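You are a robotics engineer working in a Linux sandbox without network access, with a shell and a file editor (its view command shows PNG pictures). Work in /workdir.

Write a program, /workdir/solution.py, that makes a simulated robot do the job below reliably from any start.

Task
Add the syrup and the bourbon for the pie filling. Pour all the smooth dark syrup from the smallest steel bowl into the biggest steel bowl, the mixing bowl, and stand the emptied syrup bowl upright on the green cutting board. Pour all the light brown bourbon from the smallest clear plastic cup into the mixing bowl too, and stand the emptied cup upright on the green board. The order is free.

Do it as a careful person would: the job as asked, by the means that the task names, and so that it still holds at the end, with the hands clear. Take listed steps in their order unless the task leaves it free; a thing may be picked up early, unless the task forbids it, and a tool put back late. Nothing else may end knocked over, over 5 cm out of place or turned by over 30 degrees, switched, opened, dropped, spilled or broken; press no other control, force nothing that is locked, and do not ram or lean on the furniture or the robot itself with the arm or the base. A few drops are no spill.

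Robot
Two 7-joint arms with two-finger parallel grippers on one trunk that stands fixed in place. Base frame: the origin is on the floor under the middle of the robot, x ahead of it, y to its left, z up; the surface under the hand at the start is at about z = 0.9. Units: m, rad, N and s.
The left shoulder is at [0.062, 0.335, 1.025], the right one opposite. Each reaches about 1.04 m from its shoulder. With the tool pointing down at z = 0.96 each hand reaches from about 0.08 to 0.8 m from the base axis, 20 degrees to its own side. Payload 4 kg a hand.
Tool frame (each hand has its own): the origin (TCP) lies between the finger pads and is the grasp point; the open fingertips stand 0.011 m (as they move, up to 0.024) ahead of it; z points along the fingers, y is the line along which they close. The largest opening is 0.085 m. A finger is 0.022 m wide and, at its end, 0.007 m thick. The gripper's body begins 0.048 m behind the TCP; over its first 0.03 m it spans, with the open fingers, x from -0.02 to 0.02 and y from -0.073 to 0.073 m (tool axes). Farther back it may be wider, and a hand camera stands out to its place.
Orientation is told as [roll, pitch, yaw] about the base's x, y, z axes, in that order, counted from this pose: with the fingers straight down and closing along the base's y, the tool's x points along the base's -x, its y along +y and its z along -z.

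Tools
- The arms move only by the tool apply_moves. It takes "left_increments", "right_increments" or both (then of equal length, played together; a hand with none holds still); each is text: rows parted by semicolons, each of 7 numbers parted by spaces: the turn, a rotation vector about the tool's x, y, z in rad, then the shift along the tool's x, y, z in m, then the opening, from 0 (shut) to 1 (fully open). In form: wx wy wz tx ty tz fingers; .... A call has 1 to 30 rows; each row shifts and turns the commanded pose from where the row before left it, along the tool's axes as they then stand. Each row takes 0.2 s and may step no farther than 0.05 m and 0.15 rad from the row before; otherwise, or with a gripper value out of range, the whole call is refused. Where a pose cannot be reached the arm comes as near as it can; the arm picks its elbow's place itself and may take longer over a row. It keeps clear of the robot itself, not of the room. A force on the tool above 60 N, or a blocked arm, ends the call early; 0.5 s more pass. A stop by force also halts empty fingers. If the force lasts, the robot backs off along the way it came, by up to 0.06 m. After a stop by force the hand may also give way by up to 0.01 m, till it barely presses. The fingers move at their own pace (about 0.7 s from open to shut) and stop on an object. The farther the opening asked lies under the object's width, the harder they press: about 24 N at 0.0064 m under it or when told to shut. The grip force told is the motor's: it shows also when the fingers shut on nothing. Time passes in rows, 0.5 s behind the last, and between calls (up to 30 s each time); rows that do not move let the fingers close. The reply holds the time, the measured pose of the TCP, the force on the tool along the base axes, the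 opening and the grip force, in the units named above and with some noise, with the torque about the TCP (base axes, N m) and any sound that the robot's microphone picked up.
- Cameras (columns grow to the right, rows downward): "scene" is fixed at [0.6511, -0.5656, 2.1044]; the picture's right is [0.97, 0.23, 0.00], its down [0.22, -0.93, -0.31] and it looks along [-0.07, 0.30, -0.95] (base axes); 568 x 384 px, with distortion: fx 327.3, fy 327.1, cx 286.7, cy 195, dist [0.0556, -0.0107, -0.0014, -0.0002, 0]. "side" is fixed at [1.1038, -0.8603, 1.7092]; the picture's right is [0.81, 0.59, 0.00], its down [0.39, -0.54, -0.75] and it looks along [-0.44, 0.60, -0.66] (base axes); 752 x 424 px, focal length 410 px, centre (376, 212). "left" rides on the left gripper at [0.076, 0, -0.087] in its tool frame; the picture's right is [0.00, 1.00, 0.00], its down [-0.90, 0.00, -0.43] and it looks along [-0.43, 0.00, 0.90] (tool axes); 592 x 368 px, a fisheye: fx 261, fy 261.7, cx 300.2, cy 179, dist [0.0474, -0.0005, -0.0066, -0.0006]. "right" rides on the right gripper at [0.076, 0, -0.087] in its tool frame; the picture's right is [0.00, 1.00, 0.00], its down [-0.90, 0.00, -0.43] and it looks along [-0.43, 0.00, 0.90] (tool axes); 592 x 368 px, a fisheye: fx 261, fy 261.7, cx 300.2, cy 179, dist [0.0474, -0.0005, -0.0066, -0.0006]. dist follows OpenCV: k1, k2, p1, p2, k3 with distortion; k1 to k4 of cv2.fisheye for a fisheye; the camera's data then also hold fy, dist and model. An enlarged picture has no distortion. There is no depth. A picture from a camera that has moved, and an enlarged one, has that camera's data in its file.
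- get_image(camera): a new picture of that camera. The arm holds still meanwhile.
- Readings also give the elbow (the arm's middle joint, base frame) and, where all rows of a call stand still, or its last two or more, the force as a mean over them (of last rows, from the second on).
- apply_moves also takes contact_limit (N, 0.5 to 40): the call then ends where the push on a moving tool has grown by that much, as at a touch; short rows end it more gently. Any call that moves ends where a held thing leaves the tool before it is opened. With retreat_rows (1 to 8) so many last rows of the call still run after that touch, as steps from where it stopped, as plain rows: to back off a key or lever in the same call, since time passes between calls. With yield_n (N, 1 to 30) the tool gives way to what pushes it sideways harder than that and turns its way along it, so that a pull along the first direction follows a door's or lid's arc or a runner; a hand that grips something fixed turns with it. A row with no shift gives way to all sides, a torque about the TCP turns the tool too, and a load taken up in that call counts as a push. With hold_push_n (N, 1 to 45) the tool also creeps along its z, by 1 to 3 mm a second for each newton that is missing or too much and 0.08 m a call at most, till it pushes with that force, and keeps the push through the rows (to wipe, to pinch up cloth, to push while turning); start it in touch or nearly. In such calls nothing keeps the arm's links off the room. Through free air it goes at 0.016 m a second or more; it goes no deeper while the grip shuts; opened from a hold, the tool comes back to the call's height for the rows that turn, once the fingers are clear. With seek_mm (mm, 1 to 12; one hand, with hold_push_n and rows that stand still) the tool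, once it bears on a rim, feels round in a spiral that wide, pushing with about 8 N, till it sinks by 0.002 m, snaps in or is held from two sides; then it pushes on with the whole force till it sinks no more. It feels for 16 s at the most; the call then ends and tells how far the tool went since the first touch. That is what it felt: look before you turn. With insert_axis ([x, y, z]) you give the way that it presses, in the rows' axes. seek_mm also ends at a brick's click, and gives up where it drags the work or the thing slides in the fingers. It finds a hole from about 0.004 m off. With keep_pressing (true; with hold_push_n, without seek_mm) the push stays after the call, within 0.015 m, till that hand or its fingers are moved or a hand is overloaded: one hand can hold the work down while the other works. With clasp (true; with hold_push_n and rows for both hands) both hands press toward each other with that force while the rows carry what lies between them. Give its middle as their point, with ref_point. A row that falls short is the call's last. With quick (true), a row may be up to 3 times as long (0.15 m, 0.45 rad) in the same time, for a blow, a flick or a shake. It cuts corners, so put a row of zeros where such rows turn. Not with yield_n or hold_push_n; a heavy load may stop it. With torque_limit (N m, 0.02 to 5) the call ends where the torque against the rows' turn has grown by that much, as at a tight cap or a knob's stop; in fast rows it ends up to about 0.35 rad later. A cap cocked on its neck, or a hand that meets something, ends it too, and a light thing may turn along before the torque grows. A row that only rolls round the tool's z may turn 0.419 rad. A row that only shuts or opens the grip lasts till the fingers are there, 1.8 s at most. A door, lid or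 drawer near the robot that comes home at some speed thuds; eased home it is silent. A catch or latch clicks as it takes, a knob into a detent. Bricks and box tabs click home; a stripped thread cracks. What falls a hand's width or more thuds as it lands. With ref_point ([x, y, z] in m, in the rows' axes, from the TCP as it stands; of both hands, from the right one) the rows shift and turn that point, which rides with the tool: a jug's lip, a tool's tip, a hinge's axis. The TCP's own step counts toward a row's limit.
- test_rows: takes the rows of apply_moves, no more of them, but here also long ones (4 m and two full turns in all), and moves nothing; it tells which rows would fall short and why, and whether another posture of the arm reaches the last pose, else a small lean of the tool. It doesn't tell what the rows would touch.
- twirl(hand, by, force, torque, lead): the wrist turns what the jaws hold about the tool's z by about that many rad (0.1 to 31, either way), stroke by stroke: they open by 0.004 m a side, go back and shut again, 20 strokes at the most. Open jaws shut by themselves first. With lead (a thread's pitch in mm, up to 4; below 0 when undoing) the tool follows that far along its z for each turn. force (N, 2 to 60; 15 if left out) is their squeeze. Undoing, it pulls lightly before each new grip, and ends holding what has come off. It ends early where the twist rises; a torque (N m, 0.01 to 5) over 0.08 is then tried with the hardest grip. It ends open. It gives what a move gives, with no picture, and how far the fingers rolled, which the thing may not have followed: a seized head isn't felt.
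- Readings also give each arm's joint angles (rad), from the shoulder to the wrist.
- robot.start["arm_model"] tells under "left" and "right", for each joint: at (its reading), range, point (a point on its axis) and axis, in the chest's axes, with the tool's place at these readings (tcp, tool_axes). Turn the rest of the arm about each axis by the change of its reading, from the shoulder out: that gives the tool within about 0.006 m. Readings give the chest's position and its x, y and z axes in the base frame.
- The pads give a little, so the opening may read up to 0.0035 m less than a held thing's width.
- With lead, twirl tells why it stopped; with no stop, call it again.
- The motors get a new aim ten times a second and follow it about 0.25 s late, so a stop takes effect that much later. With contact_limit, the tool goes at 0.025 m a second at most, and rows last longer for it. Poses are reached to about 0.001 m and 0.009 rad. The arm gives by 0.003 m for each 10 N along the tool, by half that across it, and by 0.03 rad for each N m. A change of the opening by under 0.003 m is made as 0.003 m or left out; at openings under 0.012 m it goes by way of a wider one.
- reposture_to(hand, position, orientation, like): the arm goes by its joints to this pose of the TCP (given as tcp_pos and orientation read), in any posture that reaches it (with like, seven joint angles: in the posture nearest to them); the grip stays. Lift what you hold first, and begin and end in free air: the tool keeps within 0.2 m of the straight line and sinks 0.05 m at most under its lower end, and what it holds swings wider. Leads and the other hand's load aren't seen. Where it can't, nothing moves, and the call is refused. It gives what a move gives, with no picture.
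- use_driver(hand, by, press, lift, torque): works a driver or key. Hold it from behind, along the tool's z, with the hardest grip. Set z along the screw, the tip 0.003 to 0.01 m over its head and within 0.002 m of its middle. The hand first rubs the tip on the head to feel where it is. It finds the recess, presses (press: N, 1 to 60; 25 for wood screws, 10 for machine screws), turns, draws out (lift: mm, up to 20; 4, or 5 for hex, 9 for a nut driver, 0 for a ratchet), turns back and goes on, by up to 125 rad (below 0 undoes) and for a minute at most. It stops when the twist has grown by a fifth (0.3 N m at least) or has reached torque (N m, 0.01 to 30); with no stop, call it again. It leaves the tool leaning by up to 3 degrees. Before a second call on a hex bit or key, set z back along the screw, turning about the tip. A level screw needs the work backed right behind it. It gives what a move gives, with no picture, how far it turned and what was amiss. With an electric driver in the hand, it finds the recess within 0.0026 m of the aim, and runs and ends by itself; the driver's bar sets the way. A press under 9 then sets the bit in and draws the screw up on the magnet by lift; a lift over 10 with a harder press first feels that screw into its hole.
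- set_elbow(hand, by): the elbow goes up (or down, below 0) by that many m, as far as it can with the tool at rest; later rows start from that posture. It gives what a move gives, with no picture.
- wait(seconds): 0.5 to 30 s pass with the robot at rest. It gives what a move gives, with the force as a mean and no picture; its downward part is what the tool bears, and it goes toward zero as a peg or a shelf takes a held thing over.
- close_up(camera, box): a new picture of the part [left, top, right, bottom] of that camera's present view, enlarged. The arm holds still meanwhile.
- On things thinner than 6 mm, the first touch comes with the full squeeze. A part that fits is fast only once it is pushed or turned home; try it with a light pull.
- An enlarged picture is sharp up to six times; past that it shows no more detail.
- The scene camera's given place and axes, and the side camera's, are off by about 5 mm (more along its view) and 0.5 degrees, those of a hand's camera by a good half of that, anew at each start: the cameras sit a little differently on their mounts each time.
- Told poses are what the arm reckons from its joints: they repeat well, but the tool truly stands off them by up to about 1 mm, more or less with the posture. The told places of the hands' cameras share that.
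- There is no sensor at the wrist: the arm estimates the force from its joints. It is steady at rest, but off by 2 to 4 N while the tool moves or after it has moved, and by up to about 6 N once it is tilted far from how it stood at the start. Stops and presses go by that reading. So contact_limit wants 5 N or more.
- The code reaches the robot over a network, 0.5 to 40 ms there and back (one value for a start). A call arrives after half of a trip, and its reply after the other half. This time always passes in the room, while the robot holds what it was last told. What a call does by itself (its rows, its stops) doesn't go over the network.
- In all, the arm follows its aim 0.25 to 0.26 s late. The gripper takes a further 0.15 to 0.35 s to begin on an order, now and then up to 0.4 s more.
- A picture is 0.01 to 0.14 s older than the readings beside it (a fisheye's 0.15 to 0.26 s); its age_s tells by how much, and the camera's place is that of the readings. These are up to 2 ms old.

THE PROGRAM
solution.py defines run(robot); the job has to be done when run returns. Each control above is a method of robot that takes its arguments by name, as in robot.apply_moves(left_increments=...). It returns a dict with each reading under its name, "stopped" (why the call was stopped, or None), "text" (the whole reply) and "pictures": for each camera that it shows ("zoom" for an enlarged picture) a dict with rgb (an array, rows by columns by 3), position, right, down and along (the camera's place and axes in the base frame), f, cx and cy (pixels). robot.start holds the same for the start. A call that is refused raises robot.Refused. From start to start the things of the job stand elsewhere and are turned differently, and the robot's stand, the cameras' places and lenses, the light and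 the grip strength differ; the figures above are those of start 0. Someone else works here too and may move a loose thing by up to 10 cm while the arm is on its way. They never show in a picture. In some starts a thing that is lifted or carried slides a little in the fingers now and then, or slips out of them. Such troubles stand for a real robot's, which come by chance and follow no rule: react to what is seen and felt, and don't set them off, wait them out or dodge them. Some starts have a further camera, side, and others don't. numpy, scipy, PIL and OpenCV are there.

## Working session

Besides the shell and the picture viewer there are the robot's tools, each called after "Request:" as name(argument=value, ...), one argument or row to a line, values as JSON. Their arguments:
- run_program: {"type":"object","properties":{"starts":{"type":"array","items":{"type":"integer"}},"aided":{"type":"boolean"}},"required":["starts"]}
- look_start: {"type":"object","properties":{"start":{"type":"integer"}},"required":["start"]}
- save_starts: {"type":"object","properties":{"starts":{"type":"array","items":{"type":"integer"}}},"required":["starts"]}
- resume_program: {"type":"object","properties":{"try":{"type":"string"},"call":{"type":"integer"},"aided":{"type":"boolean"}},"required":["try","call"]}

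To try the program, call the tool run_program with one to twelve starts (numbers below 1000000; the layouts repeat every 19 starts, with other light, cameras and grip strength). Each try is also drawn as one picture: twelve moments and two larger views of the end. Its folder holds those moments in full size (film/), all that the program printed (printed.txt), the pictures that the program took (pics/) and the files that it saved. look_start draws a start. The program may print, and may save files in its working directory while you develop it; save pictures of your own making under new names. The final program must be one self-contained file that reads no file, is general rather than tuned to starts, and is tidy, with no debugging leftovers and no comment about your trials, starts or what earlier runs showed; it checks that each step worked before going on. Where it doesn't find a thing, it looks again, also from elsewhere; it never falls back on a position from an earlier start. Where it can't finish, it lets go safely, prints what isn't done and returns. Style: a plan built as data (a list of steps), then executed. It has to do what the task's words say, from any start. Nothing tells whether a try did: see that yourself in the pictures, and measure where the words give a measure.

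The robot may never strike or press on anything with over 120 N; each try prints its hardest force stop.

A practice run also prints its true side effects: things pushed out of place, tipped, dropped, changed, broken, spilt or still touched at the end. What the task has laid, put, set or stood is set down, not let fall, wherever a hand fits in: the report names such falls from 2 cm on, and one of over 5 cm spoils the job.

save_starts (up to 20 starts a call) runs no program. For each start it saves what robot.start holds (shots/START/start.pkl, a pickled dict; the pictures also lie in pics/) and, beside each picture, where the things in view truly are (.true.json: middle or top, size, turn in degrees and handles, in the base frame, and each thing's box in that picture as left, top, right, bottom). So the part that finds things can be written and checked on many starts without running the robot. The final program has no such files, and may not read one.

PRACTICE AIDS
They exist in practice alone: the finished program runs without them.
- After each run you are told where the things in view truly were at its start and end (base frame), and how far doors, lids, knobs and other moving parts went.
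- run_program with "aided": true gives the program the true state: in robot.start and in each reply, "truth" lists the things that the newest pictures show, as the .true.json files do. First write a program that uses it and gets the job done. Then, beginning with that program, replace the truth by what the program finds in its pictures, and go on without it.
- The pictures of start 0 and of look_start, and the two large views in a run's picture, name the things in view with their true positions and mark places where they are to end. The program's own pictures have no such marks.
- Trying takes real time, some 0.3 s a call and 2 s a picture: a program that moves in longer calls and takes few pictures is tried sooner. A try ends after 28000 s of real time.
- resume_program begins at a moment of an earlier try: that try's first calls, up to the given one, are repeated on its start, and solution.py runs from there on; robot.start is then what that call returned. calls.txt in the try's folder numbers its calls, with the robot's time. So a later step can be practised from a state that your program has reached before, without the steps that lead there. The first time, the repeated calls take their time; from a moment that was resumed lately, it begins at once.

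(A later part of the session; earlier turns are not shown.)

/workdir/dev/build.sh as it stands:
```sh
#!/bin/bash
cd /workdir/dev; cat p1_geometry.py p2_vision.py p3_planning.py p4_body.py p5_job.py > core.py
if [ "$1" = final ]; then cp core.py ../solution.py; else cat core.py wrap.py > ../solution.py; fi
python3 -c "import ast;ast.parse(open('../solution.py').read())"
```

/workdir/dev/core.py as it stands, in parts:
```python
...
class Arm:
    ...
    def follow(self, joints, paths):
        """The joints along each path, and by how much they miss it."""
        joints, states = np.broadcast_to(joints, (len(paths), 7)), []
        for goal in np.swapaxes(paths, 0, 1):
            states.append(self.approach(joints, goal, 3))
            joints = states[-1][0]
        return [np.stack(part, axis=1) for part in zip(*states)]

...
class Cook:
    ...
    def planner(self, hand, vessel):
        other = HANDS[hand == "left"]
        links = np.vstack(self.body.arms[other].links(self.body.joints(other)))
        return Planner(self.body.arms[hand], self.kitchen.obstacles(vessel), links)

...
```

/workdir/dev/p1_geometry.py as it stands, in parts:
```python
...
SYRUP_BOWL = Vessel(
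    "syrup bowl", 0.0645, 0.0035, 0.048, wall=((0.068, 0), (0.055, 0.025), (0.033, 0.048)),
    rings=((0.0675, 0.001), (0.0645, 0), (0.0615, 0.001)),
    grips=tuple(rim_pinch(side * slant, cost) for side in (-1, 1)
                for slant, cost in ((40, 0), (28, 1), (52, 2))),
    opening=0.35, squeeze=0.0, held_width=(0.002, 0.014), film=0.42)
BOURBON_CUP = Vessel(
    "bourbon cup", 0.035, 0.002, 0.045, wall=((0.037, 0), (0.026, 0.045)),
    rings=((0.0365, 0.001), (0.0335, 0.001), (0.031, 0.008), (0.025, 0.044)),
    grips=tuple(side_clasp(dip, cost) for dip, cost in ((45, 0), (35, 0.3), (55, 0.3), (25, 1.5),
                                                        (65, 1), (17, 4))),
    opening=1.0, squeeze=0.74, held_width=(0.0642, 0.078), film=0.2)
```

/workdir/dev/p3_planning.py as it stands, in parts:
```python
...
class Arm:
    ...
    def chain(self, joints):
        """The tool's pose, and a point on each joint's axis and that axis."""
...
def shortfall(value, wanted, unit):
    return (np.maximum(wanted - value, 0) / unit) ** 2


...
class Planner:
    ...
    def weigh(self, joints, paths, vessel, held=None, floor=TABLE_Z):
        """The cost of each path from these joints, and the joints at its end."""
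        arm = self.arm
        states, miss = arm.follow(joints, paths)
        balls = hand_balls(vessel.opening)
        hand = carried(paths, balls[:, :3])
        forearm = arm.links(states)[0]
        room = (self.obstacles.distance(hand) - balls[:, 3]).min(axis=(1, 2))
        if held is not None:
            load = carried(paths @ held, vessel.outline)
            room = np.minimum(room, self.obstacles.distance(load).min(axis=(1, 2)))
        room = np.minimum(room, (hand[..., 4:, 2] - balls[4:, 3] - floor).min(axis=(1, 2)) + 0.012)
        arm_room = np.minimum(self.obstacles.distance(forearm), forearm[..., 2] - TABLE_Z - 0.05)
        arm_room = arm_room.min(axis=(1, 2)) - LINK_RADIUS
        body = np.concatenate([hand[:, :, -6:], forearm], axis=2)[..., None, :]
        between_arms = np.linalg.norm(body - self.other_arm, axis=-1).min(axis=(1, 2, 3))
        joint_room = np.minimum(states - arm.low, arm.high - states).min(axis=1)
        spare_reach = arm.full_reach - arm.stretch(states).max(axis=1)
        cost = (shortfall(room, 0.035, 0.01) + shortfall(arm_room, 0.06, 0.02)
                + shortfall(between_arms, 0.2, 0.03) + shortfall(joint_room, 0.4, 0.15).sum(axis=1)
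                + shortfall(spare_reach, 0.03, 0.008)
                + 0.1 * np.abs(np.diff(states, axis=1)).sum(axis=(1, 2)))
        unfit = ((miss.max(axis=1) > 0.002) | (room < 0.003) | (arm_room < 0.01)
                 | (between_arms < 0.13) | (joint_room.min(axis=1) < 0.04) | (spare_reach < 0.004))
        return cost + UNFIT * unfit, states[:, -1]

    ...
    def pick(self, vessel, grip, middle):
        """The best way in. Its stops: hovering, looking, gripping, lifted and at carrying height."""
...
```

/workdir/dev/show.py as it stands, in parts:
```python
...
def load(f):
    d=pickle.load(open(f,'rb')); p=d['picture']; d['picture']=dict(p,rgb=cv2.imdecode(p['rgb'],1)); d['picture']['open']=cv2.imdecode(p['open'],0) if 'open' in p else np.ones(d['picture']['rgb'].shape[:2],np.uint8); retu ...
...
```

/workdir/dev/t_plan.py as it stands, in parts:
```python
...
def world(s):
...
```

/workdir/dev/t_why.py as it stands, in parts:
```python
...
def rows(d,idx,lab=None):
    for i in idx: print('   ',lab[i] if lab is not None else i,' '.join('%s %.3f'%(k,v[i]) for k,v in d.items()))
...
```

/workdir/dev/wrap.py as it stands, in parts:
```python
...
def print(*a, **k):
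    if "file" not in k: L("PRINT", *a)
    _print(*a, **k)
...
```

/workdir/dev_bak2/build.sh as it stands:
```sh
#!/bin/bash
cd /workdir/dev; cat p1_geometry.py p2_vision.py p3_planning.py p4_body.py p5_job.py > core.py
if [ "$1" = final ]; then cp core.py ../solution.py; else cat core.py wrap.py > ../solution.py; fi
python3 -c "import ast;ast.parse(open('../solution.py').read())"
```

```bash
cd /workdir; for s in 22 41; do echo == $s; grep -h "way \|grip \|PRINT\|call \|NOT ALL\|REFUSED\|others\|elbow\|measure.*bourbon" runs/021_start$s/log.txt | cut -c1-240 | sed -n '6,70p'; done
```

```text
== 22
  21.0 grip syrup bowl left 0 cost 0.1 [ 0.69 -0.05 -0.72] [-0.33, 0.11, -0.31, 1.62, -0.06, 0.65, 0.66]
  35.6 others [([0.522, 0.198], 0.08), ([0.41, -0.024], 0.088), ([0.444, 0.362], 0.088), ([0.562, 0.002], 0.058), ([0.668, 0.066], 0.058), ([0.114, 0.23], 0.058)]
  54.6 way pour cost 3.1 q [0.84, 0.47, -0.4, 1.36, 0.44, 0.6, 0.15] 15.0 24.0
  88.8 way stand cost 0.4 q [0.43, 0.61, -1.06, 1.18, 0.2, 0.91, 0.98] [ 0.28  -0.369  0.966] [-0.12 -0.69 -0.72]
 102.0   call 56 apply_moves stopped in row 16 (left hand): touch []
 115.5 measure 68 scene bourbon cup span 25 score 0.73 err [4.0, -0.1] brown 0.19
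 115.5 measure 69 scene bourbon cup span 25 score 0.73 err [4.6, -0.7] brown 0.19
 115.5 measure 70 scene bourbon cup span 25 score 0.50 err [-680.1, -362.6] brown 0.00
 115.5 measure 71 scene bourbon cup span 25 score 0.18 err [-631.2, 277.3] brown 0.00
 115.5 measure 72 scene bourbon cup span 25 score 0.28 err [-247.2, -674.0] brown 0.00
 115.5 others [([0.522, 0.198], 0.08), ([0.41, -0.028], 0.084), ([0.444, 0.362], 0.088), ([0.562, 0.002], 0.058), ([0.668, 0.066], 0.058), ([0.114, 0.23], 0.058)]
 115.5 grip bourbon cup right 1 cost 9.5 [ 0.22  0.79 -0.57] [-0.21, 0.84, -0.75, 0.76, -0.31, 1.2, 1.14]
 129.3 others [([0.522, 0.198], 0.08), ([0.41, -0.028], 0.084), ([0.444, 0.362], 0.088), ([0.562, 0.002], 0.058), ([0.668, 0.066], 0.058), ([0.114, 0.23], 0.058)]
 129.3 measure 80 right bourbon cup span 35 score 0.70 err [2.6, 1.2] brown 0.35
 133.7 measure 82 right bourbon cup span 20 score 0.75 err [1.2, 2.5] brown 0.36
 133.7 NOT ALLOWED
 133.7 PRINT Trouble in the step 'pick up the bourbon cup': the way to the bourbon cup is no longer free.
 146.1 measure 92 scene bourbon cup span 25 score 0.73 err [3.9, -0.2] brown 0.18
 146.1 measure 93 scene bourbon cup span 25 score 0.73 err [4.0, -0.1] brown 0.19
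 146.1 measure 94 scene bourbon cup span 25 score 0.50 err [-680.1, -362.6] brown 0.00
 146.1 measure 95 scene bourbon cup span 25 score 0.18 err [-630.8, 275.3] brown 0.00
 146.1 measure 96 scene bourbon cup span 25 score 0.28 err [-247.2, -674.0] brown 0.00
 146.1 others [([0.522, 0.198], 0.08), ([0.41, -0.028], 0.084), ([0.444, 0.362], 0.088), ([0.562, 0.002], 0.058), ([0.668, 0.066], 0.058), ([0.114, 0.23], 0.058)]
 146.1 grip bourbon cup right 1 cost 9.5 [ 0.22  0.79 -0.57] [-0.21, 0.84, -0.75, 0.76, -0.31, 1.2, 1.14]
 159.7 others [([0.522, 0.198], 0.08), ([0.41, -0.028], 0.084), ([0.444, 0.362], 0.088), ([0.562, 0.002], 0.058), ([0.668, 0.066], 0.058), ([0.114, 0.23], 0.058)]
 159.7 measure 104 right bourbon cup span 35 score 0.76 err [1.3, 1.9] brown 0.36
 159.7 NOT ALLOWED
 159.7 PRINT Trouble in the step 'pick up the bourbon cup': the way to the bourbon cup is no longer free.
 168.6 measure 112 scene bourbon cup span 25 score 0.73 err [4.0, -0.1] brown 0.18
 168.6 measure 113 scene bourbon cup span 25 score 0.73 err [4.6, -0.7] brown 0.18
 168.6 measure 114 scene bourbon cup span 25 score 0.50 err [-680.0, -362.1] brown 0.00
 168.6 measure 115 scene bourbon cup span 25 score 0.18 err [-631.2, 276.7] brown 0.00
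 168.6 measure 116 scene bourbon cup span 25 score 0.28 err [-247.2, -674.0] brown 0.00
 168.6 others [([0.522, 0.198], 0.08), ([0.41, -0.024], 0.088), ([0.446, 0.362], 0.088), ([0.562, 0.002], 0.058), ([0.668, 0.066], 0.058), ([0.114, 0.23], 0.058)]
 168.6 grip bourbon cup right 1 cost 9.5 [ 0.22  0.79 -0.57] [-0.21, 0.84, -0.75, 0.76, -0.31, 1.2, 1.14]
 181.9 others [([0.522, 0.198], 0.08), ([0.41, -0.024], 0.088), ([0.446, 0.362], 0.088), ([0.562, 0.002], 0.058), ([0.668, 0.066], 0.058), ([0.114, 0.23], 0.058)]
 181.9 measure 124 right bourbon cup span 35 score 0.76 err [1.3, 1.9] brown 0.35
 181.9 NOT ALLOWED
 181.9 PRINT Trouble in the step 'pick up the bourbon cup': the way to the bourbon cup is no longer free.
 190.7 measure 132 scene bourbon cup span 25 score 0.73 err [4.0, -0.1] brown 0.19
 190.7 measure 133 scene bourbon cup span 25 score 0.73 err [4.0, -0.1] brown 0.19
 190.7 measure 134 scene bourbon cup span 25 score 0.50 err [-680.1, -362.6] brown 0.00
 190.7 measure 135 scene bourbon cup span 25 score 0.18 err [-631.2, 277.3] brown 0.00
 190.7 measure 136 scene bourbon cup span 25 score 0.28 err [-247.2, -674.0] brown 0.00
 190.7 others [([0.522, 0.198], 0.08), ([0.41, -0.024], 0.088), ([0.446, 0.362], 0.088), ([0.562, 0.002], 0.058), ([0.668, 0.066], 0.058), ([0.114, 0.23], 0.058)]
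 190.7 grip bourbon cup right 1 cost 9.5 [ 0.22  0.79 -0.57] [-0.21, 0.84, -0.75, 0.76, -0.31, 1.2, 1.14]
 204.2 others [([0.522, 0.198], 0.08), ([0.41, -0.024], 0.088), ([0.446, 0.362], 0.088), ([0.562, 0.002], 0.058), ([0.668, 0.066], 0.058), ([0.114, 0.23], 0.058)]
 204.2 measure 144 right bourbon cup span 35 score 0.76 err [1.3, 1.9] brown 0.36
 204.2 NOT ALLOWED
 204.2 PRINT Trouble in the step 'pick up the bourbon cup': the way to the bourbon cup is no longer free.
 212.9 measure 152 scene bourbon cup span 25 score 0.73 err [4.0, -0.1] brown 0.18
 212.9 measure 153 scene bourbon cup span 25 score 0.73 err [4.6, -0.7] brown 0.18
 212.9 measure 154 scene bourbon cup span 25 score 0.50 err [-680.1, -362.6] brown 0.00
 212.9 measure 155 scene bourbon cup span 25 score 0.18 err [-631.2, 277.3] brown 0.00
 212.9 measure 156 scene bourbon cup span 25 score 0.28 err [-247.2, -674.0] brown 0.00
 212.9 others [([0.522, 0.198], 0.08), ([0.41, -0.024], 0.088), ([0.444, 0.362], 0.088), ([0.562, 0.002], 0.058), ([0.668, 0.066], 0.058), ([0.114, 0.23], 0.058)]
 212.9 grip bourbon cup right 2 cost 9.2 [ 0.54  0.18 -0.82] [0.52, 0.61, 0.02, 0.79, 0.1, 1.14, -0.19]
 212.9   REFUSED reposture_to it found no way there; nothing moved
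 212.9 PRINT Trouble in the step 'pick up the bourbon cup': the right arm can't change its posture: it found no way there; nothing moved.
 221.0 measure 167 scene bourbon cup span 25 score 0.73 err [3.9, -0.0] brown 0.18
 221.0 measure 168 scene bourbon cup span 25 score 0.73 err [4.6, -0.7] brown 0.18
 221.0 measure 169 scene bourbon cup span 25 score 0.50 err [-680.1, -362.6] brown 0.00
 221.0 measure 170 scene bourbon cup span 25 score 0.18 err [-631.2, 277.3] brown 0.00
 221.0 measure 171 scene bourbon cup span 25 score 0.28 err [-247.2, -674.0] brown 0.00
 221.0 others [([0.522, 0.198], 0.08), ([0.41, -0.024], 0.088), ([0.446, 0.362], 0.088), ([0.562, 0.002], 0.058), ([0.668, 0.066], 0.058), ([0.114, 0.23], 0.058)]
== 41
  86.4 way stand cost 0.8 q [-0.73, 0.38, -1.87, 1.78, -0.09, 0.82, 1.19] [ 0.238 -0.155  0.966] [-0.08 -0.69 -0.72]
  99.1   call 53 apply_moves stopped in row 15 (left hand): touch []
 112.7 measure 65 scene bourbon cup span 25 score 0.78 err [1.3, 5.9] brown 0.74
 112.7 others [([0.516, 0.198], 0.08), ([0.406, -0.028], 0.088), ([0.434, 0.356], 0.084), ([0.662, 0.068], 0.058), ([0.56, 0.002], 0.058), ([0.16, -0.308], 0.058)]
 112.7 grip bourbon cup right 2 cost 8.1 [ 0.54  0.19 -0.82] [0.53, 0.61, 0.02, 0.79, 0.1, 1.14, -0.19]
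 112.7   REFUSED reposture_to it found no way there; nothing moved
 112.7 PRINT Trouble in the step 'pick up the bourbon cup': the right arm can't change its posture: it found no way there; nothing moved.
 120.1 measure 76 scene bourbon cup span 25 score 0.78 err [1.2, 5.9] brown 0.74
 120.1 others [([0.518, 0.198], 0.08), ([0.406, -0.028], 0.088), ([0.434, 0.356], 0.084), ([0.662, 0.068], 0.058), ([0.56, 0.002], 0.058), ([0.16, -0.308], 0.058)]
 120.1 grip bourbon cup right 1 cost 10.0 [ 0.21  0.79 -0.57] [-0.2, 0.84, -0.75, 0.76, -0.31, 1.2, 1.14]
 134.1 others [([0.518, 0.198], 0.08), ([0.406, -0.028], 0.088), ([0.434, 0.356], 0.084), ([0.662, 0.068], 0.058), ([0.56, 0.002], 0.058), ([0.16, -0.308], 0.058)]
 134.1 measure 84 right bourbon cup span 35 score 0.75 err [1.2, -0.1] brown 0.39
 138.2 measure 86 right bourbon cup span 20 score 0.74 err [1.2, -0.7] brown 0.40
 143.2 measure 89 right bourbon cup span 20 score 0.77 err [1.9, 2.6] brown 0.45
 153.5 way pour cost 3.2 q [-0.95, 0.71, -0.93, 1.4, -0.42, 1.31, 1.71] 25.0 108.0
 181.9 way stand cost 1.4 q [-1.89, 0.37, -0.99, 1.61, -0.53, 1.81, 2.06] [ 0.341 -0.361  0.948] [ 0.29  0.76 -0.58]
 194.8   call 113 apply_moves stopped in row 16 (right hand): touch []
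 199.4 measure 117 right bourbon cup span 25 score 0.71 err [1.1, -1.0] brown 0.00
 210.4 measure 125 scene bourbon cup span 25 score 0.68 err [4.4, -3.6] brown 0.00
 210.4 PRINT The job is done.
```

```bash
cd /workdir; for s in 29 30 26 35; do echo == $s; grep -h "way \|grip \|drift\|elbow\|hand camera" runs/021_start$s/log.txt | cut -c1-240 ; done; grep -h "hand camera" runs/021_*/log.txt
```

```text
== 29
   0.0 hand camera errors {'left': [-4.5, 2.7, 1.5], 'right': [4.2, -0.3, -1.8]} cameras ['scene', 'right', 'left', 'side']
  19.2 grip syrup bowl left 0 cost 0.2 [ 0.69 -0.04 -0.72] [0.12, 0.14, -0.08, 1.58, 0.18, 0.66, 0.27]
  51.9 way pour cost 3.0 q [0.85, 0.48, -0.4, 1.35, 0.45, 0.62, 0.13] 15.0 24.0
  83.8 way stand cost 0.7 q [0.47, 0.63, -1.04, 1.14, 0.21, 0.93, 0.99] [ 0.285 -0.375  0.966] [-0.12 -0.68 -0.72]
 112.7 grip bourbon cup right 1 cost 3.1 [ 0.78  0.25 -0.57] [0.26, 0.72, -0.11, 0.83, 0.11, 0.63, -0.05]
 146.1 way pour cost 3.1 q [1.72, 0.59, 1.37, 1.82, 0.42, 0.81, -1.44] -45.0 276.0
 174.8 way stand cost 1.0 q [2.58, 0.54, 1.58, 1.69, 0.4, 1.65, -1.75] [ 0.307 -0.202  0.949] [ 0.57 -0.59 -0.57]
 187.5 drift 103 right [2.26, 0.68, 1.35, 2.23, 0.36, 0.93, -1.95] -> [2.13, 0.66, 1.13, 2.26, 0.44, 0.88, -2.15] pred [2.18, 0.78, 1.24, 2.28, 0.29, 0.81, -1.98]
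== 30
   0.0 hand camera errors {'left': [1.8, 2.5, -1.6], 'right': [-7.8, -0.6, 4.3]} cameras ['scene', 'right', 'left', 'side']
  22.5 grip syrup bowl left 0 cost 0.2 [ 0.68  0.13 -0.72] [0.68, 0.22, 0.28, 1.49, 0.48, 0.84, -0.31]
  60.9 way pour cost 3.0 q [0.96, 0.57, -0.34, 1.18, 0.47, 0.68, 0.1] 15.0 24.0
  93.8 way stand cost 0.7 q [0.62, 0.71, -0.95, 0.96, 0.23, 1.0, 0.99] [ 0.286 -0.423  0.967] [-0.13 -0.68 -0.72]
 122.7 grip bourbon cup right 3 cost 2.3 [ 0.91 -0.02 -0.42] [0.75, 0.62, 0.55, 1.24, 0.44, 0.33, -0.83]
 157.5 way pour cost 3.2 q [1.9, 0.59, 1.55, 2.14, 0.82, 0.57, -1.77] -25.0 300.0
 165.9 drift 87 right [0.52, 0.95, 0.41, 0.82, 0.34, 0.37, -0.74] -> [1.91, 0.62, 1.57, 2.14, 0.77, 0.54, -1.73] pred [1.9, 0.76, 1.7, 2.14, 0.42, 0.44, -1.38]
 188.2 drift 94 right [2.13, -0.74, 2.1, 1.45, -0.3, 1.39, -0.88] -> [1.91, 0.62, 1.58, 2.14, 0.75, 0.53, -1.71] pred [1.9, 0.56, 1.51, 2.14, 0.88, 0.6, -1.83]
 188.2 way stand cost 1.6 q [2.12, 0.76, 1.48, 1.57, 0.34, 1.83, -1.76] [ 0.285 -0.263  0.949] [ 0.27 -0.86 -0.42]
 192.8 drift 98 right [1.91, 0.62, 1.58, 2.14, 0.75, 0.53, -1.71] -> [2.09, 0.61, 1.38, 2.01, 0.46, 1.47, -2.03] pred [2.13, 0.78, 1.58, 2.01, 0.34, 1.39, -1.81]
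 196.7 drift 101 right [2.09, 0.61, 1.38, 2.01, 0.46, 1.47, -2.03] -> [1.79, 0.65, 0.89, 2.13, 0.43, 1.3, -2.37] pred [1.95, 0.81, 1.2, 2.13, 0.29, 1.21, -2.11]
== 26
   0.0 hand camera errors {'left': [2.5, 0.2, -5.3], 'right': [2.3, -0.3, -3.8]} cameras ['scene', 'right', 'left', 'side']
  19.8 grip syrup bowl left 0 cost 0.1 [ 0.69 -0.07 -0.72] [0.17, 0.59, -0.06, 0.92, 0.15, 0.87, 0.35]
  53.5 way pour cost 3.0 q [0.94, 0.46, -0.26, 1.36, 0.34, 0.6, 0.21] 15.0 24.0
  86.8 way stand cost 0.4 q [0.49, 0.59, -0.95, 1.16, 0.11, 0.92, 1.06] [ 0.281 -0.374  0.967] [-0.12 -0.68 -0.72]
 116.5 grip bourbon cup right 4 cost 1.8 [ 0.33  0.26 -0.91] [-0.21, 0.61, -0.41, 0.75, -0.01, 1.46, 0.59]
 150.6 way pour cost 3.4 q [-0.43, 0.67, -0.63, 0.97, -0.06, 1.7, 1.76] 25.0 132.0
 179.7 way stand cost 0.7 q [-0.99, -0.78, -0.88, 1.61, -0.31, 1.7, -0.76] [ 0.302 -0.206  0.947] [ 0.29 -0.31 -0.91]
 195.0 drift 99 right [-0.46, 0.68, -0.7, 0.97, -0.02, 1.69, 1.73] -> [-0.98, -0.7, -1.0, 1.88, -0.27, 1.36, -0.8] pred [-1.09, -0.82, -0.93, 1.88, -0.39, 1.43, -0.62]
== 35
   0.0 hand camera errors {'left': [1.7, -4.5, 0.5], 'right': [0.6, -0.2, -2.1]} cameras ['scene', 'right', 'left', 'side']
  18.6 grip syrup bowl left 3 cost 0.1 [ 0.68 -0.12 -0.72] [-0.08, 0.28, -0.16, 1.42, -0.05, 0.69, -0.38]
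  51.6 way pour cost 3.2 q [0.46, 0.83, -0.4, 0.71, -0.01, 0.92, -0.06] -15.0 216.0
  81.4 way stand cost 0.4 q [1.3, 0.43, 0.04, 1.18, 0.29, 0.81, -0.96] [ 0.378 -0.385  0.966] [ 0.41 -0.56 -0.72]
 110.8 grip bourbon cup right 1 cost 1.2 [ 0.82 -0.02 -0.57] [0.23, 0.69, 0.09, 0.88, 0.21, 0.63, -0.32]
 141.7 way pour cost 3.3 q [1.09, 0.74, 0.91, 1.29, 0.41, 1.36, -1.65] -25.0 264.0
 170.5 way stand cost 1.0 q [2.06, 0.33, 1.07, 1.65, 0.57, 1.77, -2.01] [ 0.35  -0.258  0.949] [ 0.41 -0.71 -0.57]
   0.0 hand camera errors {'left': [-1.7, 0.2, 3.7], 'right': [1.5, 0.8, -1.1]} cameras ['scene', 'right', 'left', 'side']
   0.0 hand camera errors {'left': [-1.7, 2.0, 1.9], 'right': [-1.7, 0.3, -0.5]} cameras ['scene', 'right', 'left', 'side']
   0.0 hand camera errors {'left': [2.5, 0.2, -5.3], 'right': [2.3, -0.3, -3.8]} cameras ['scene', 'right', 'left', 'side']
   0.0 hand camera errors {'left': [1.0, 0.2, -2.0], 'right': [0.0, 2.8, -6.0]} cameras ['scene', 'right', 'left', 'side']
   0.0 hand camera errors {'left': [-4.5, 2.7, 1.5], 'right': [4.2, -0.3, -1.8]} cameras ['scene', 'right', 'left', 'side']
   0.0 hand camera errors {'left': [1.8, 2.5, -1.6], 'right': [-7.8, -0.6, 4.3]} cameras ['scene', 'right', 'left', 'side']
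   0.0 hand camera errors {'left': [1.8, 0.2, -0.5], 'right': [0.8, -1.5, -0.6]} cameras ['scene', 'right', 'left', 'side']
   0.0 hand camera errors {'left': [1.7, -4.5, 0.5], 'right': [0.6, -0.2, -2.1]} cameras ['scene', 'right', 'left', 'side']
   0.0 hand camera errors {'left': [-1.0, -1.0, -1.0], 'right': [-6.2, 1.2, 4.0]} cameras ['scene', 'right', 'left', 'side']
   0.0 hand camera errors {'left': [-1.2, 0.5, -3.9], 'right': [1.0, 1.3, -4.0]} cameras ['scene', 'right', 'left', 'side']
```

```bash
cd /workdir; sed -n '/grip bourbon/,/PRINT/p' runs/019_start29/log.txt | cut -c1-250; sed -n '/grip bourbon/,/PRINT/p' runs/019_start30/log.txt | cut -c1-250;  ls runs/019_start29/*board*; cat dev/show.py
```

```text
 112.5 grip bourbon cup right 1 cost 1.4 [ 0.78  0.25 -0.57] [0.26, 0.71, -0.11, 0.86, 0.11, 0.62, -0.05]
 124.5 fingers 72 right 1.0 w 0.0853 force 0.0 tcp [0.8601, -0.0748, 1.1699] []
 124.5 others [([0.406, -0.028], 0.088), ([0.516, 0.194], 0.08), ([0.438, 0.352], 0.088), ([0.558, 0.0], 0.058), ([0.662, 0.064], 0.058), ([0.152, -0.322], 0.058)]
 124.5 measure 74 right bourbon cup span 35 score 0.76 err [3.5, 1.4] brown 0.60
 128.7 measure 76 right bourbon cup span 20 score 0.68 err [4.7, 1.5] brown 0.44
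 133.6 measure 79 right bourbon cup span 20 score 0.76 err [2.2, 1.6] brown 0.49
 136.7 fingers 81 right 0.74 w 0.0659 force 8.9 tcp [0.9617, -0.0421, 0.9341] [('portion cup', [0.957, -0.043, 0.923], 0)]
 144.9 held 84 bourbon cup score 0.63 w 0.0659 lean exp 0 est 6 true 0 exp-true [4.5, 0.6, -0.6] est-true [0.0, -0.5, 7.7] brown 0.42 gap 9 mm 6 deg
 144.9 measure 85 scene mixing bowl span 110 score 0.62 err [-0.4, 3.0] brown 0.08
 144.9 way pour cost 3.2 q [1.74, 0.58, 1.37, 1.83, 0.43, 0.81, -1.44] -45.0 276.0
 151.4 held 87 bourbon cup score 0.61 w 0.0659 lean exp 0 est 4 true 0 exp-true [3.0, -3.4, 0.1] est-true [3.0, -2.9, 2.2] brown 0.46 gap 2 mm 4 deg
 151.4 measure 88 scene mixing bowl span 110 score 0.79 err [-1.5, 1.7] brown 0.16
 167.3 held 92 bourbon cup score 0.46 w 0.0659 lean exp 112 est 114 true 112 exp-true [3.2, 1.2, -3.2] est-true [1.4, -7.9, -3.3] brown 0.00 gap 9 mm 3 deg
 173.6 held 94 bourbon cup score 0.53 w 0.0659 lean exp 0 est 0 true 0 exp-true [3.4, -2.9, 0.2] est-true [2.7, -1.8, 3.4] brown 0.19 gap 3 mm 0 deg
 173.6 measure 95 scene mixing bowl span 110 score 0.78 err [-1.3, 1.7] brown 0.14
 173.6 board 96 slim 17604 bulky 8183 corners [[0.216, -0.124], [0.244, -0.732], [0.716, -0.71], [0.687, -0.102]]
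 173.6 way stand cost 1015.7 q [3.05, 1.0, 2.63, 2.15, 0.07, 1.08, -0.61] [ 0.316 -0.184  0.948] [ 0.82  0.01 -0.57]
 173.6 PRINT Trouble in the step 'stand the bourbon cup on the board': no free place on the board is in reach for the bourbon cup.
 120.6 grip bourbon cup right 3 cost 2.4 [ 0.91 -0.02 -0.42] [0.75, 0.62, 0.55, 1.23, 0.43, 0.33, -0.83]
 134.7 fingers 72 right 1.0 w 0.0852 force 0.0 tcp [0.8248, -0.0987, 1.1696] []
 134.7 others [([0.524, 0.14], 0.08), ([0.444, 0.3], 0.088), ([0.412, -0.084], 0.084), ([0.666, 0.01], 0.058), ([0.564, -0.052], 0.058)]
 134.7 measure 74 right bourbon cup span 35 score 0.74 err [-1.6, -0.1] brown 0.49
 138.9 measure 76 right bourbon cup span 20 score 0.62 err [-6.9, -2.0] brown 0.30
 143.9 measure 79 right bourbon cup span 20 score 0.62 err [-2.8, -0.7] brown 0.35
 146.2 fingers 81 right 0.74 w 0.0657 force 6.8 tcp [0.932, -0.1008, 0.9341] [('portion cup', [0.94, -0.1, 0.923], 0)]
 154.1 held 84 bourbon cup score 0.67 w 0.0657 lean exp 0 est 1 true 0 exp-true [-7.7, -0.8, -0.7] est-true [0.8, -1.0, -6.5] brown 0.38 gap 10 mm 1 deg
 154.1 measure 85 scene mixing bowl span 110 score 0.70 err [1.4, -0.4] brown 0.24
 154.1 way pour cost 3.2 q [1.9, 0.63, 1.58, 2.14, 0.77, 0.52, -1.74] -25.0 300.0
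 162.7 held 88 bourbon cup score 0.67 w 0.0653 lean exp 0 est 2 true 3 exp-true [-6.8, 5.3, -1.4] est-true [-1.2, 0.5, -3.8] brown 0.35 gap 8 mm 2 deg
 162.7 measure 89 scene mixing bowl span 110 score 0.74 err [0.3, -0.6] brown 0.19
 178.7 held 93 bourbon cup score 0.33 w 0.0647 lean exp 112 est 113 true 110 exp-true [-4.4, -0.9, 10.4] est-true [-2.2, 1.9, 2.3] brown 0.00 gap 9 mm 2 deg
 185.2 held 95 bourbon cup score 0.64 w 0.0647 lean exp 0 est 0 true 1 exp-true [-8.3, 6.2, -5.4] est-true [-1.2, 0.2, -5.2] brown 0.06 gap 9 mm 0 deg
 185.2 measure 96 scene mixing bowl span 110 score 0.73 err [0.3, -0.8] brown 0.20
 185.2 board 97 slim 16712 bulky 7789 corners [[0.223, -0.17], [0.245, -0.778], [0.717, -0.76], [0.695, -0.153]]
 185.2 way stand cost 765.6 q [1.64, -0.89, 2.28, 0.89, 2.64, -1.37, -1.67] [ 0.656 -0.705  0.948] [ 0.81  0.42 -0.42]
 185.2 PRINT Trouble in the step 'stand the bourbon cup on the board': no free place on the board is in reach for the bourbon cup.
runs/019_start29/d_010_board.pkl
runs/019_start29/d_010_boardpic.pkl
runs/019_start29/d_018_board.pkl
runs/019_start29/d_018_boardpic.pkl
runs/019_start29/d_047_board.pkl
runs/019_start29/d_047_boardpic.pkl
runs/019_start29/d_050_board.pkl
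runs/019_start29/d_050_boardpic.pkl
runs/019_start29/d_068_board.pkl
runs/019_start29/d_068_boardpic.pkl
runs/019_start29/d_096_board.pkl
runs/019_start29/d_096_boardpic.pkl
runs/019_start29/d_101_board.pkl
runs/019_start29/d_101_boardpic.pkl
runs/019_start29/d_109_board.pkl
runs/019_start29/d_109_boardpic.pkl
runs/019_start29/d_116_board.pkl
runs/019_start29/d_116_boardpic.pkl
runs/019_start29/d_120_board.pkl
runs/019_start29/d_120_boardpic.pkl
runs/019_start29/d_125_board.pkl
runs/019_start29/d_125_boardpic.pkl
runs/019_start29/d_132_board.pkl
runs/019_start29/d_132_boardpic.pkl
runs/019_start29/d_139_board.pkl
runs/019_start29/d_139_boardpic.pkl
runs/019_start29/d_143_board.pkl
runs/019_start29/d_143_boardpic.pkl
runs/019_start29/d_148_board.pkl
runs/019_start29/d_148_boardpic.pkl
runs/019_start29/d_155_board.pkl
runs/019_start29/d_155_boardpic.pkl
runs/019_start29/d_162_board.pkl
runs/019_start29/d_162_boardpic.pkl
runs/019_start29/d_166_board.pkl
runs/019_start29/d_166_boardpic.pkl
runs/019_start29/d_171_board.pkl
runs/019_start29/d_171_boardpic.pkl
runs/019_start29/d_178_board.pkl
runs/019_start29/d_178_boardpic.pkl
runs/019_start29/d_185_board.pkl
runs/019_start29/d_185_boardpic.pkl
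runs/019_start29/d_189_board.pkl
runs/019_start29/d_189_boardpic.pkl
runs/019_start29/d_194_board.pkl
runs/019_start29/d_194_boardpic.pkl
runs/019_start29/d_198_board.pkl
runs/019_start29/d_198_boardpic.pkl
runs/019_start29/d_217_board.pkl
runs/019_start29/d_217_boardpic.pkl
runs/019_start29/d_220_board.pkl
runs/019_start29/d_220_boardpic.pkl
runs/019_start29/d_223_board.pkl
runs/019_start29/d_223_boardpic.pkl
import sys,pickle,cv2,numpy as np
from core import *
V={v.name:v for v in (SYRUP_BOWL,BOURBON_CUP,MIXING_BOWL)}
def load(f):
    d=pickle.load(open(f,'rb')); p=d['picture']; d['picture']=dict(p,rgb=cv2.imdecode(p['rgb'],1)); d['picture']['open']=cv2.imdecode(p['open'],0) if 'open' in p else np.ones(d['picture']['rgb'].shape[:2],np.uint8); return d
def ring(im,pic,frame,r,col,s=1):
    for p in project(pic,carried(frame,circle(r,0,60)))*s: cv2.circle(im,tuple(int(x) for x in p),1,col,-1)
def montage(ims,cols,w,out='v.png'):
    ims=[cv2.resize(im,(w,int(im.shape[0]*w/im.shape[1])),interpolation=cv2.INTER_AREA) for im in ims]
    rows=[]
    for i in range(0,len(ims),cols):
        r=ims[i:i+cols]; h=max(x.shape[0] for x in r)
        r=[np.pad(x,((0,h-x.shape[0]),(0,0),(0,0))) for x in r]
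        r+= [np.zeros_like(r[0])]*(cols-len(r)); rows.append(np.hstack(r))
    cv2.imwrite(out,np.vstack(rows))
if __name__=='__main__':
    ims=[]
    for f in sys.argv[3:]:
        d=load(f); pic=d['picture']; im=pic['rgb'][...,::-1].copy(); v=V[d['vessel']]
        fr=d['found'] if np.shape(d['found'])==(4,4) else pose(position=d['found'])
        ring(im,pic,fr,v.rim,(0,0,255))
        if 'frame' in d: ring(im,pic,d['frame'],v.rim,(0,255,0))
        elif d['true']: ring(im,pic,pose(position=[*d['true']['centre'][:2],fr[2,3]]),v.rim,(0,255,0))
        cv2.putText(im,f.split('/')[-2][4:]+' '+f.split('/')[-1][2:5],(5,25),0,0.8,(0,255,255),2)
        ims.append(im)
    montage(ims,int(sys.argv[1]),int(sys.argv[2]))
```

```bash
cd /workdir/dev; cat > t_drift.py <<'E'
from t_plan import *
import glob
c,T=world(0); out=[]
for f in sorted(glob.glob('../runs/02[1-9]_*/plays.pkl')):
    for hand,q0,path,q,r in pickle.load(open(f,'rb')):
        if r: continue
        S=c.body.arms[hand].follow(q0,path[None])[0][0]; s,co=np.sin(S),np.cos(S)
        a,b,d=np.hypot(s[:,1],co[:,2]).min(),np.hypot(s[:,5],co[:,4]).min(),np.hypot(s[:,1],s[:,5]).min()
        out.append((np.abs(S[-1]-q).max(),a,b,d,np.abs(np.diff(S,axis=0)).sum(),f.split('/')[2],np.abs(S[:,2]).max()))
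out.sort(reverse=True)
for o in out[:16]: print('%.2f shoulder %.2f wrist %.2f both %.2f travel %.1f %s q3 %.1f'%o)
print(); out.sort(key=lambda o:min(o[1:4]))
for o in out[:16]: print('%.2f shoulder %.2f wrist %.2f both %.2f travel %.1f %s q3 %.1f'%o)
E
python3 t_drift.py
```

```text
0.36 shoulder 0.67 wrist 0.94 both 0.71 travel 5.3 021_start30 q3 1.7
0.31 shoulder 0.61 wrist 1.34 both 1.15 travel 1.1 021_start30 q3 1.4
0.22 shoulder 0.58 wrist 0.89 both 0.78 travel 1.9 021_start30 q3 1.6
0.19 shoulder 0.79 wrist 1.25 both 0.85 travel 7.6 021_start26 q3 0.9
0.12 shoulder 0.05 wrist 0.85 both 0.72 travel 6.1 021_start30 q3 2.1
0.10 shoulder 0.79 wrist 1.28 both 1.13 travel 1.0 021_start26 q3 1.2
0.10 shoulder 0.92 wrist 1.00 both 0.35 travel 1.6 021_start41 q3 0.4
0.10 shoulder 0.70 wrist 1.20 both 0.99 travel 0.8 021_start29 q3 1.1
0.10 shoulder 0.17 wrist 1.05 both 0.58 travel 3.1 021_start29 q3 1.5
0.07 shoulder 0.98 wrist 1.31 both 1.15 travel 0.7 021_start30 q3 0.8
0.06 shoulder 0.27 wrist 1.23 both 0.96 travel 2.2 021_start24 q3 1.3
0.06 shoulder 0.22 wrist 1.12 both 0.89 travel 2.1 021_start24 q3 1.4
0.05 shoulder 0.54 wrist 1.25 both 1.04 travel 1.3 021_start29 q3 1.7
0.05 shoulder 0.77 wrist 1.01 both 0.90 travel 6.7 021_start24 q3 0.9
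0.05 shoulder 0.80 wrist 1.03 both 0.90 travel 6.3 021_start35 q3 0.9
0.05 shoulder 0.88 wrist 0.94 both 0.86 travel 7.8 021_start26 q3 0.6

0.12 shoulder 0.05 wrist 0.85 both 0.72 travel 6.1 021_start30 q3 2.1
0.04 shoulder 0.15 wrist 0.89 both 0.70 travel 6.0 021_start30 q3 2.1
0.02 shoulder 0.16 wrist 1.14 both 0.86 travel 2.1 021_start24 q3 1.4
0.10 shoulder 0.17 wrist 1.05 both 0.58 travel 3.1 021_start29 q3 1.5
0.06 shoulder 0.22 wrist 1.12 both 0.89 travel 2.1 021_start24 q3 1.4
0.05 shoulder 0.24 wrist 1.06 both 0.57 travel 3.5 021_start29 q3 1.5
0.02 shoulder 0.27 wrist 1.24 both 1.00 travel 3.3 021_start22 q3 1.4
0.06 shoulder 0.27 wrist 1.23 both 0.96 travel 2.2 021_start24 q3 1.3
0.00 shoulder 0.28 wrist 1.14 both 0.93 travel 1.7 021_start22 q3 1.4
0.01 shoulder 0.96 wrist 1.01 both 0.29 travel 1.2 021_start28 q3 0.3
0.02 shoulder 0.30 wrist 1.25 both 0.99 travel 2.2 021_start22 q3 1.3
0.00 shoulder 1.01 wrist 1.00 both 0.30 travel 0.6 021_start28 q3 0.2
0.01 shoulder 0.96 wrist 1.01 both 0.35 travel 1.3 021_start22 q3 0.3
0.10 shoulder 0.92 wrist 1.00 both 0.35 travel 1.6 021_start41 q3 0.4
0.01 shoulder 1.03 wrist 1.00 both 0.35 travel 0.6 021_start22 q3 0.2
0.01 shoulder 1.03 wrist 1.00 both 0.35 travel 0.6 021_start41 q3 0.2
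```

```bash
cd /workdir/dev; python3 - <<'E'
def sub(f,a,b,n=1):
    s=open(f).read(); assert s.count(a)>=1,(f,a); open(f,'w').write(s.replace(a,b) if n==0 else s.replace(a,b,n))
sub('p3_planning.py','''        cost = (shortfall(room, 0.035, 0.01)''','''        # With joint 2 straight and joint 3 square, or 6 and 5, the arm's joints swing unforeseeably.
        from_lock = np.hypot(np.sin(states[..., [1, 5]]), np.cos(states[..., [2, 4]])).min(axis=(1, 2))
        cost = (shortfall(room, 0.035, 0.01)''')
sub('p3_planning.py','''shortfall(spare_reach, 0.03, 0.008)
''','''shortfall(spare_reach, 0.03, 0.008) + shortfall(from_lock, 0.45, 0.12)
''')
E
./build.sh; python3 t_plan.py $(seq 0 18) & cat > t_why3.py <<'E'
from t_why import *
c,T=world(3); k=c.kitchen; v=BOURBON_CUP
print('park tool',c.body.arms['right'].chain(np.array(c.body.state['right_joint angles']))[0][:3,2:].round(2).T)
for off in ((4,0),(1.3,1.9),(0,0)):
    k.rims[BOURBON_CUP]=np.r_[T['portion cup']['centre'][:2],.945]+np.r_[off,0]/1e3; k.rims[SYRUP_BOWL]=np.r_[.329,-.408,.962]
    k.others=[(np.r_[m,.976 if r<.07 else .956],r) for m,r in [([0.522, 0.198], 0.08), ([0.41, -0.028], 0.084), ([0.444, 0.362], 0.088), ([0.562, 0.002], 0.058), ([0.668, 0.066], 0.058), ([0.114, 0.23], 0.058)]]
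    print(off)
    for hand,gi in (('right',1),('right',2),('right',0),('right',4),('left',4),('left',2)):
        P=c.planner(hand,v); g=v.grips[gi]; LAST.clear()
        w=P.pick(v,g,k.rims[v]); print(hand,gi,round(w.cost,1),w.stops[2][:3,2].round(2))
        idx=np.argsort(LAST[0]['cost']+LAST[1]['cost']+500*LAST[0]['unfit']+500*LAST[1]['unfit'])[:1]; rows(LAST[0],idx); rows(LAST[1],idx)
E
python3 t_why3.py; wait
```

```text
park tool [[ 0.18 -0.39 -0.9 ]
 [ 0.26 -0.75  1.22]]
(4, 0)
right 1 9.5 [ 0.22  0.79 -0.57]
    16 cost 8.932 miss 0.000 room 0.006 arm 0.047 apart 0.788 jr 0.666 jw 3.000 spare 0.032 unfit 0.000
    16 cost 8.863 miss 0.000 room 0.006 arm 0.056 apart 0.769 jr 0.616 jw 3.000 spare 0.025 unfit 0.000
right 2 759.7 [ 0.54  0.18 -0.82]
    9 cost 11.001 miss 0.000 room 0.002 arm 0.134 apart 0.593 jr 0.814 jw 3.000 spare 0.048 unfit 1.000
    9 cost 7.691 miss 0.000 room 0.007 arm 0.142 apart 0.596 jr 0.737 jw 3.000 spare 0.037 unfit 0.000
right 0 1013.6 [ 0.28  0.65 -0.71]
    15 cost 13.229 miss 0.000 room -0.001 arm 0.086 apart 0.746 jr 0.693 jw 3.000 spare 0.034 unfit 1.000
    15 cost 13.503 miss 0.000 room -0.001 arm 0.096 apart 0.731 jr 0.625 jw 3.000 spare 0.026 unfit 1.000
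right 4 1022.0 [ 0.4   0.13 -0.91]
    9 cost 23.097 miss 0.000 room 0.013 arm 0.119 apart 0.602 jr 0.334 jw 3.000 spare -0.004 unfit 1.000
    9 cost 18.968 miss 0.000 room 0.014 arm 0.133 apart 0.606 jr 0.383 jw 3.000 spare -0.000 unfit 1.000
left 4 8.5 [ 0.39 -0.16 -0.91]
    10 cost 7.200 miss 0.000 room 0.010 arm 0.181 apart 0.644 jr 0.623 jw 3.000 spare 0.023 unfit 0.000
    10 cost 7.837 miss 0.000 room 0.020 arm 0.191 apart 0.644 jr 0.511 jw 3.000 spare 0.011 unfit 0.000
left 2 759.1 [ 0.4  -0.41 -0.82]
    7 cost 11.011 miss 0.000 room 0.002 arm 0.158 apart 0.717 jr 0.827 jw 3.000 spare 0.053 unfit 1.000
    7 cost 6.390 miss 0.000 room 0.010 arm 0.167 apart 0.703 jr 0.739 jw 3.000 spare 0.040 unfit 0.000
(1.3, 1.9)
right 1 1011.9 [ 0.22  0.79 -0.57]
    16 cost 11.389 miss 0.000 room 0.002 arm 0.048 apart 0.788 jr 0.678 jw 3.000 spare 0.033 unfit 1.000
    16 cost 11.157 miss 0.000 room 0.002 arm 0.056 apart 0.768 jr 0.629 jw 3.000 spare 0.027 unfit 1.000
right 2 760.4 [ 0.54  0.18 -0.82]
    9 cost 12.453 miss 0.000 room -0.000 arm 0.134 apart 0.591 jr 0.824 jw 3.000 spare 0.049 unfit 1.000
    9 cost 7.691 miss 0.000 room 0.007 arm 0.142 apart 0.595 jr 0.748 jw 3.000 spare 0.038 unfit 0.000
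right 0 1014.7 [ 0.28  0.65 -0.71]
    15 cost 14.404 miss 0.000 room -0.003 arm 0.086 apart 0.745 jr 0.705 jw 3.000 spare 0.036 unfit 1.000
    15 cost 14.503 miss 0.000 room -0.003 arm 0.096 apart 0.730 jr 0.637 jw 3.000 spare 0.027 unfit 1.000
right 4 1021.4 [ 0.4   0.14 -0.91]
    9 cost 21.427 miss 0.000 room 0.013 arm 0.123 apart 0.601 jr 0.356 jw 3.000 spare -0.002 unfit 1.000
    9 cost 19.350 miss 0.000 room 0.010 arm 0.135 apart 0.604 jr 0.398 jw 3.000 spare 0.001 unfit 1.000
left 4 7.6 [ 0.39 -0.16 -0.91]
    10 cost 6.836 miss 0.000 room 0.009 arm 0.181 apart 0.644 jr 0.649 jw 3.000 spare 0.027 unfit 0.000
    10 cost 6.273 miss 0.000 room 0.019 arm 0.191 apart 0.644 jr 0.542 jw 3.000 spare 0.015 unfit 0.000
left 2 760.8 [ 0.4  -0.41 -0.82]
    7 cost 12.464 miss 0.000 room -0.000 arm 0.158 apart 0.718 jr 0.832 jw 3.000 spare 0.053 unfit 1.000
    7 cost 8.454 miss 0.000 room 0.006 arm 0.167 apart 0.704 jr 0.739 jw 3.000 spare 0.040 unfit 0.000
(0, 0)
right 1 1011.3 [ 0.22  0.79 -0.57]
    16 cost 10.838 miss 0.000 room 0.003 arm 0.048 apart 0.790 jr 0.693 jw 3.000 spare 0.035 unfit 1.000
    16 cost 10.496 miss 0.000 room 0.003 arm 0.057 apart 0.769 jr 0.644 jw 3.000 spare 0.029 unfit 1.000
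right 2 761.4 [ 0.54  0.18 -0.82]
    9 cost 12.597 miss 0.000 room -0.000 arm 0.134 apart 0.592 jr 0.837 jw 3.000 spare 0.051 unfit 1.000
    9 cost 9.617 miss 0.000 room 0.004 arm 0.142 apart 0.596 jr 0.754 jw 3.000 spare 0.039 unfit 0.000
right 0 1016.5 [ 0.28  0.65 -0.71]
    15 cost 16.286 miss 0.000 room -0.005 arm 0.086 apart 0.747 jr 0.719 jw 3.000 spare 0.038 unfit 1.000
    15 cost 16.263 miss 0.000 room -0.005 arm 0.095 apart 0.731 jr 0.653 jw 3.000 spare 0.029 unfit 1.000
right 4 1020.7 [ 0.4   0.13 -0.91]
    9 cost 21.289 miss 0.000 room 0.009 arm 0.127 apart 0.601 jr 0.383 jw 3.000 spare -0.000 unfit 1.000
    9 cost 18.060 miss 0.000 room 0.010 arm 0.138 apart 0.605 jr 0.417 jw 3.000 spare 0.002 unfit 1.000
left 4 7.4 [ 0.39 -0.16 -0.91]
    10 cost 6.788 miss 0.000 room 0.009 arm 0.181 apart 0.644 jr 0.653 jw 3.000 spare 0.027 unfit 0.000
    10 cost 6.055 miss 0.000 room 0.019 arm 0.191 apart 0.643 jr 0.546 jw 3.000 spare 0.015 unfit 0.000
left 2 760.2 [ 0.4  -0.42 -0.82]
    7 cost 12.464 miss 0.000 room -0.000 arm 0.158 apart 0.717 jr 0.832 jw 3.000 spare 0.053 unfit 1.000
    7 cost 7.216 miss 0.000 room 0.008 arm 0.167 apart 0.703 jr 0.739 jw 3.000 spare 0.040 unfit 0.000
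0 l0 pick 0.2 pour 3.1 stand 0.3 at [-0.18 -0.16] room 33 (3s) | l0 pick 0.1 pour 3.2 stand 0.3 at [-0.23 -0.02] room 40 (2s)
1 l0 pick 0.1 pour 3.0 stand 0.3 at [-0.18 -0.16] room 33 (3s) | r2 pick 2.2 pour 3.4 stand 1.4 at [-0.22  0.05] room 44 (3s)
2 l0 pick 0.1 pour 3.0 stand 1.3 at [-0.23  0.06] room 26 (3s) | l0 pick 0.1 pour 3.2 stand 0.4 at [-0.22 -0.2 ] room 36 (3s)
3 l0 pick 0.1 pour 3.1 stand 0.3 at [-0.18 -0.16] room 33 (3s) | r2 pick 9.1 pour 3.4 stand 1.4 at [-0.22  0.05] room 44 (2s)
4 r0 pick 0.1 pour 3.4 stand 1.1 at [-0.22 -0.11] room 31 (5s) | r1 pick 0.5 pour 3.6 stand 1.8 at [-0.22  0.04] room 44 (2s)
5 l0 pick 0.2 pour 3.1 stand 0.3 at [-0.19 -0.17] room 36 (3s) | r0 pick 0.1 pour 3.4 stand 6.4 at [ 0.13 -0.41] room 19 (2s)
6 l0 pick 0.1 pour 3.0 stand 0.3 at [-0.19 -0.17] room 36 (3s) | l0 pick 0.1 pour 3.0 stand 0.6 at [-0.23 -0.  ] room 40 (2s)
7 l0 pick 0.1 pour 3.0 stand 0.3 at [-0.19 -0.16] room 33 (3s) | r4 pick 1.6 pour 3.5 stand 0.6 at [-0.22  0.05] room 44 (3s)
8 l0 pick 0.1 pour 3.0 stand 0.3 at [-0.19 -0.17] room 36 (4s) | r2 pick 1.1 pour 3.2 stand 1.6 at [-0.22  0.05] room 44 (2s)
9 l0 pick 0.2 pour 3.1 stand 1.5 at [-0.23  0.06] room 26 (4s) | r0 pick 0.1 pour 3.3 stand 1.3 at [-0.15 -0.16] room 36 (4s)
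10 l0 pick 0.2 pour 3.0 stand 0.4 at [-0.18 -0.16] room 33 (3s) | l3 pick 4.2 pour 3.1 stand 0.7 at [-0.22  0.05] room 44 (2s)
11 l0 pick 0.2 pour 2.9 stand 0.3 at [-0.19 -0.17] room 36 (4s) | r1 pick 0.4 pour 3.4 stand 2.3 at [-0.22  0.05] room 44 (2s)
12 l0 pick 0.2 pour 3.1 stand 0.3 at [-0.19 -0.17] room 36 (3s) | r3 pick 4.9 pour 3.2 stand 8.3 at [-0.23 -0.35] room 18 (2s)
13 l0 pick 0.1 pour 3.0 stand 0.3 at [-0.19 -0.17] room 36 (4s) | r2 pick 0.4 pour 3.4 stand 2.0 at [-0.22  0.05] room 44 (3s)
14 l0 pick 0.1 pour 3.0 stand 1.3 at [-0.23  0.06] room 26 (3s) | l0 pick 0.1 pour 3.2 stand 0.4 at [-0.22 -0.2 ] room 36 (3s)
15 l0 pick 0.1 pour 3.0 stand 1.5 at [-0.23  0.06] room 26 (3s) | r0 pick 0.1 pour 3.2 stand 0.8 at [-0.15 -0.16] room 36 (2s)
16 l3 pick 0.1 pour 3.3 stand 0.7 at [-0.22 -0.17] room 29 (3s) | r1 pick 1.4 pour 3.3 stand 1.5 at [-0.22  0.04] room 44 (1s)
17 l0 pick 0.1 pour 3.0 stand 1.5 at [-0.23  0.06] room 26 (4s) | r1 pick 0.4 pour 3.6 stand 0.5 at [-0.18 -0.15] room 47 (2s)
18 l0 pick 0.1 pour 3.0 stand 0.4 at [-0.18 -0.16] room 33 (3s) | r2 pick 0.4 pour 3.4 stand 1.4 at [-0.22  0.05] room 44 (2s)
```

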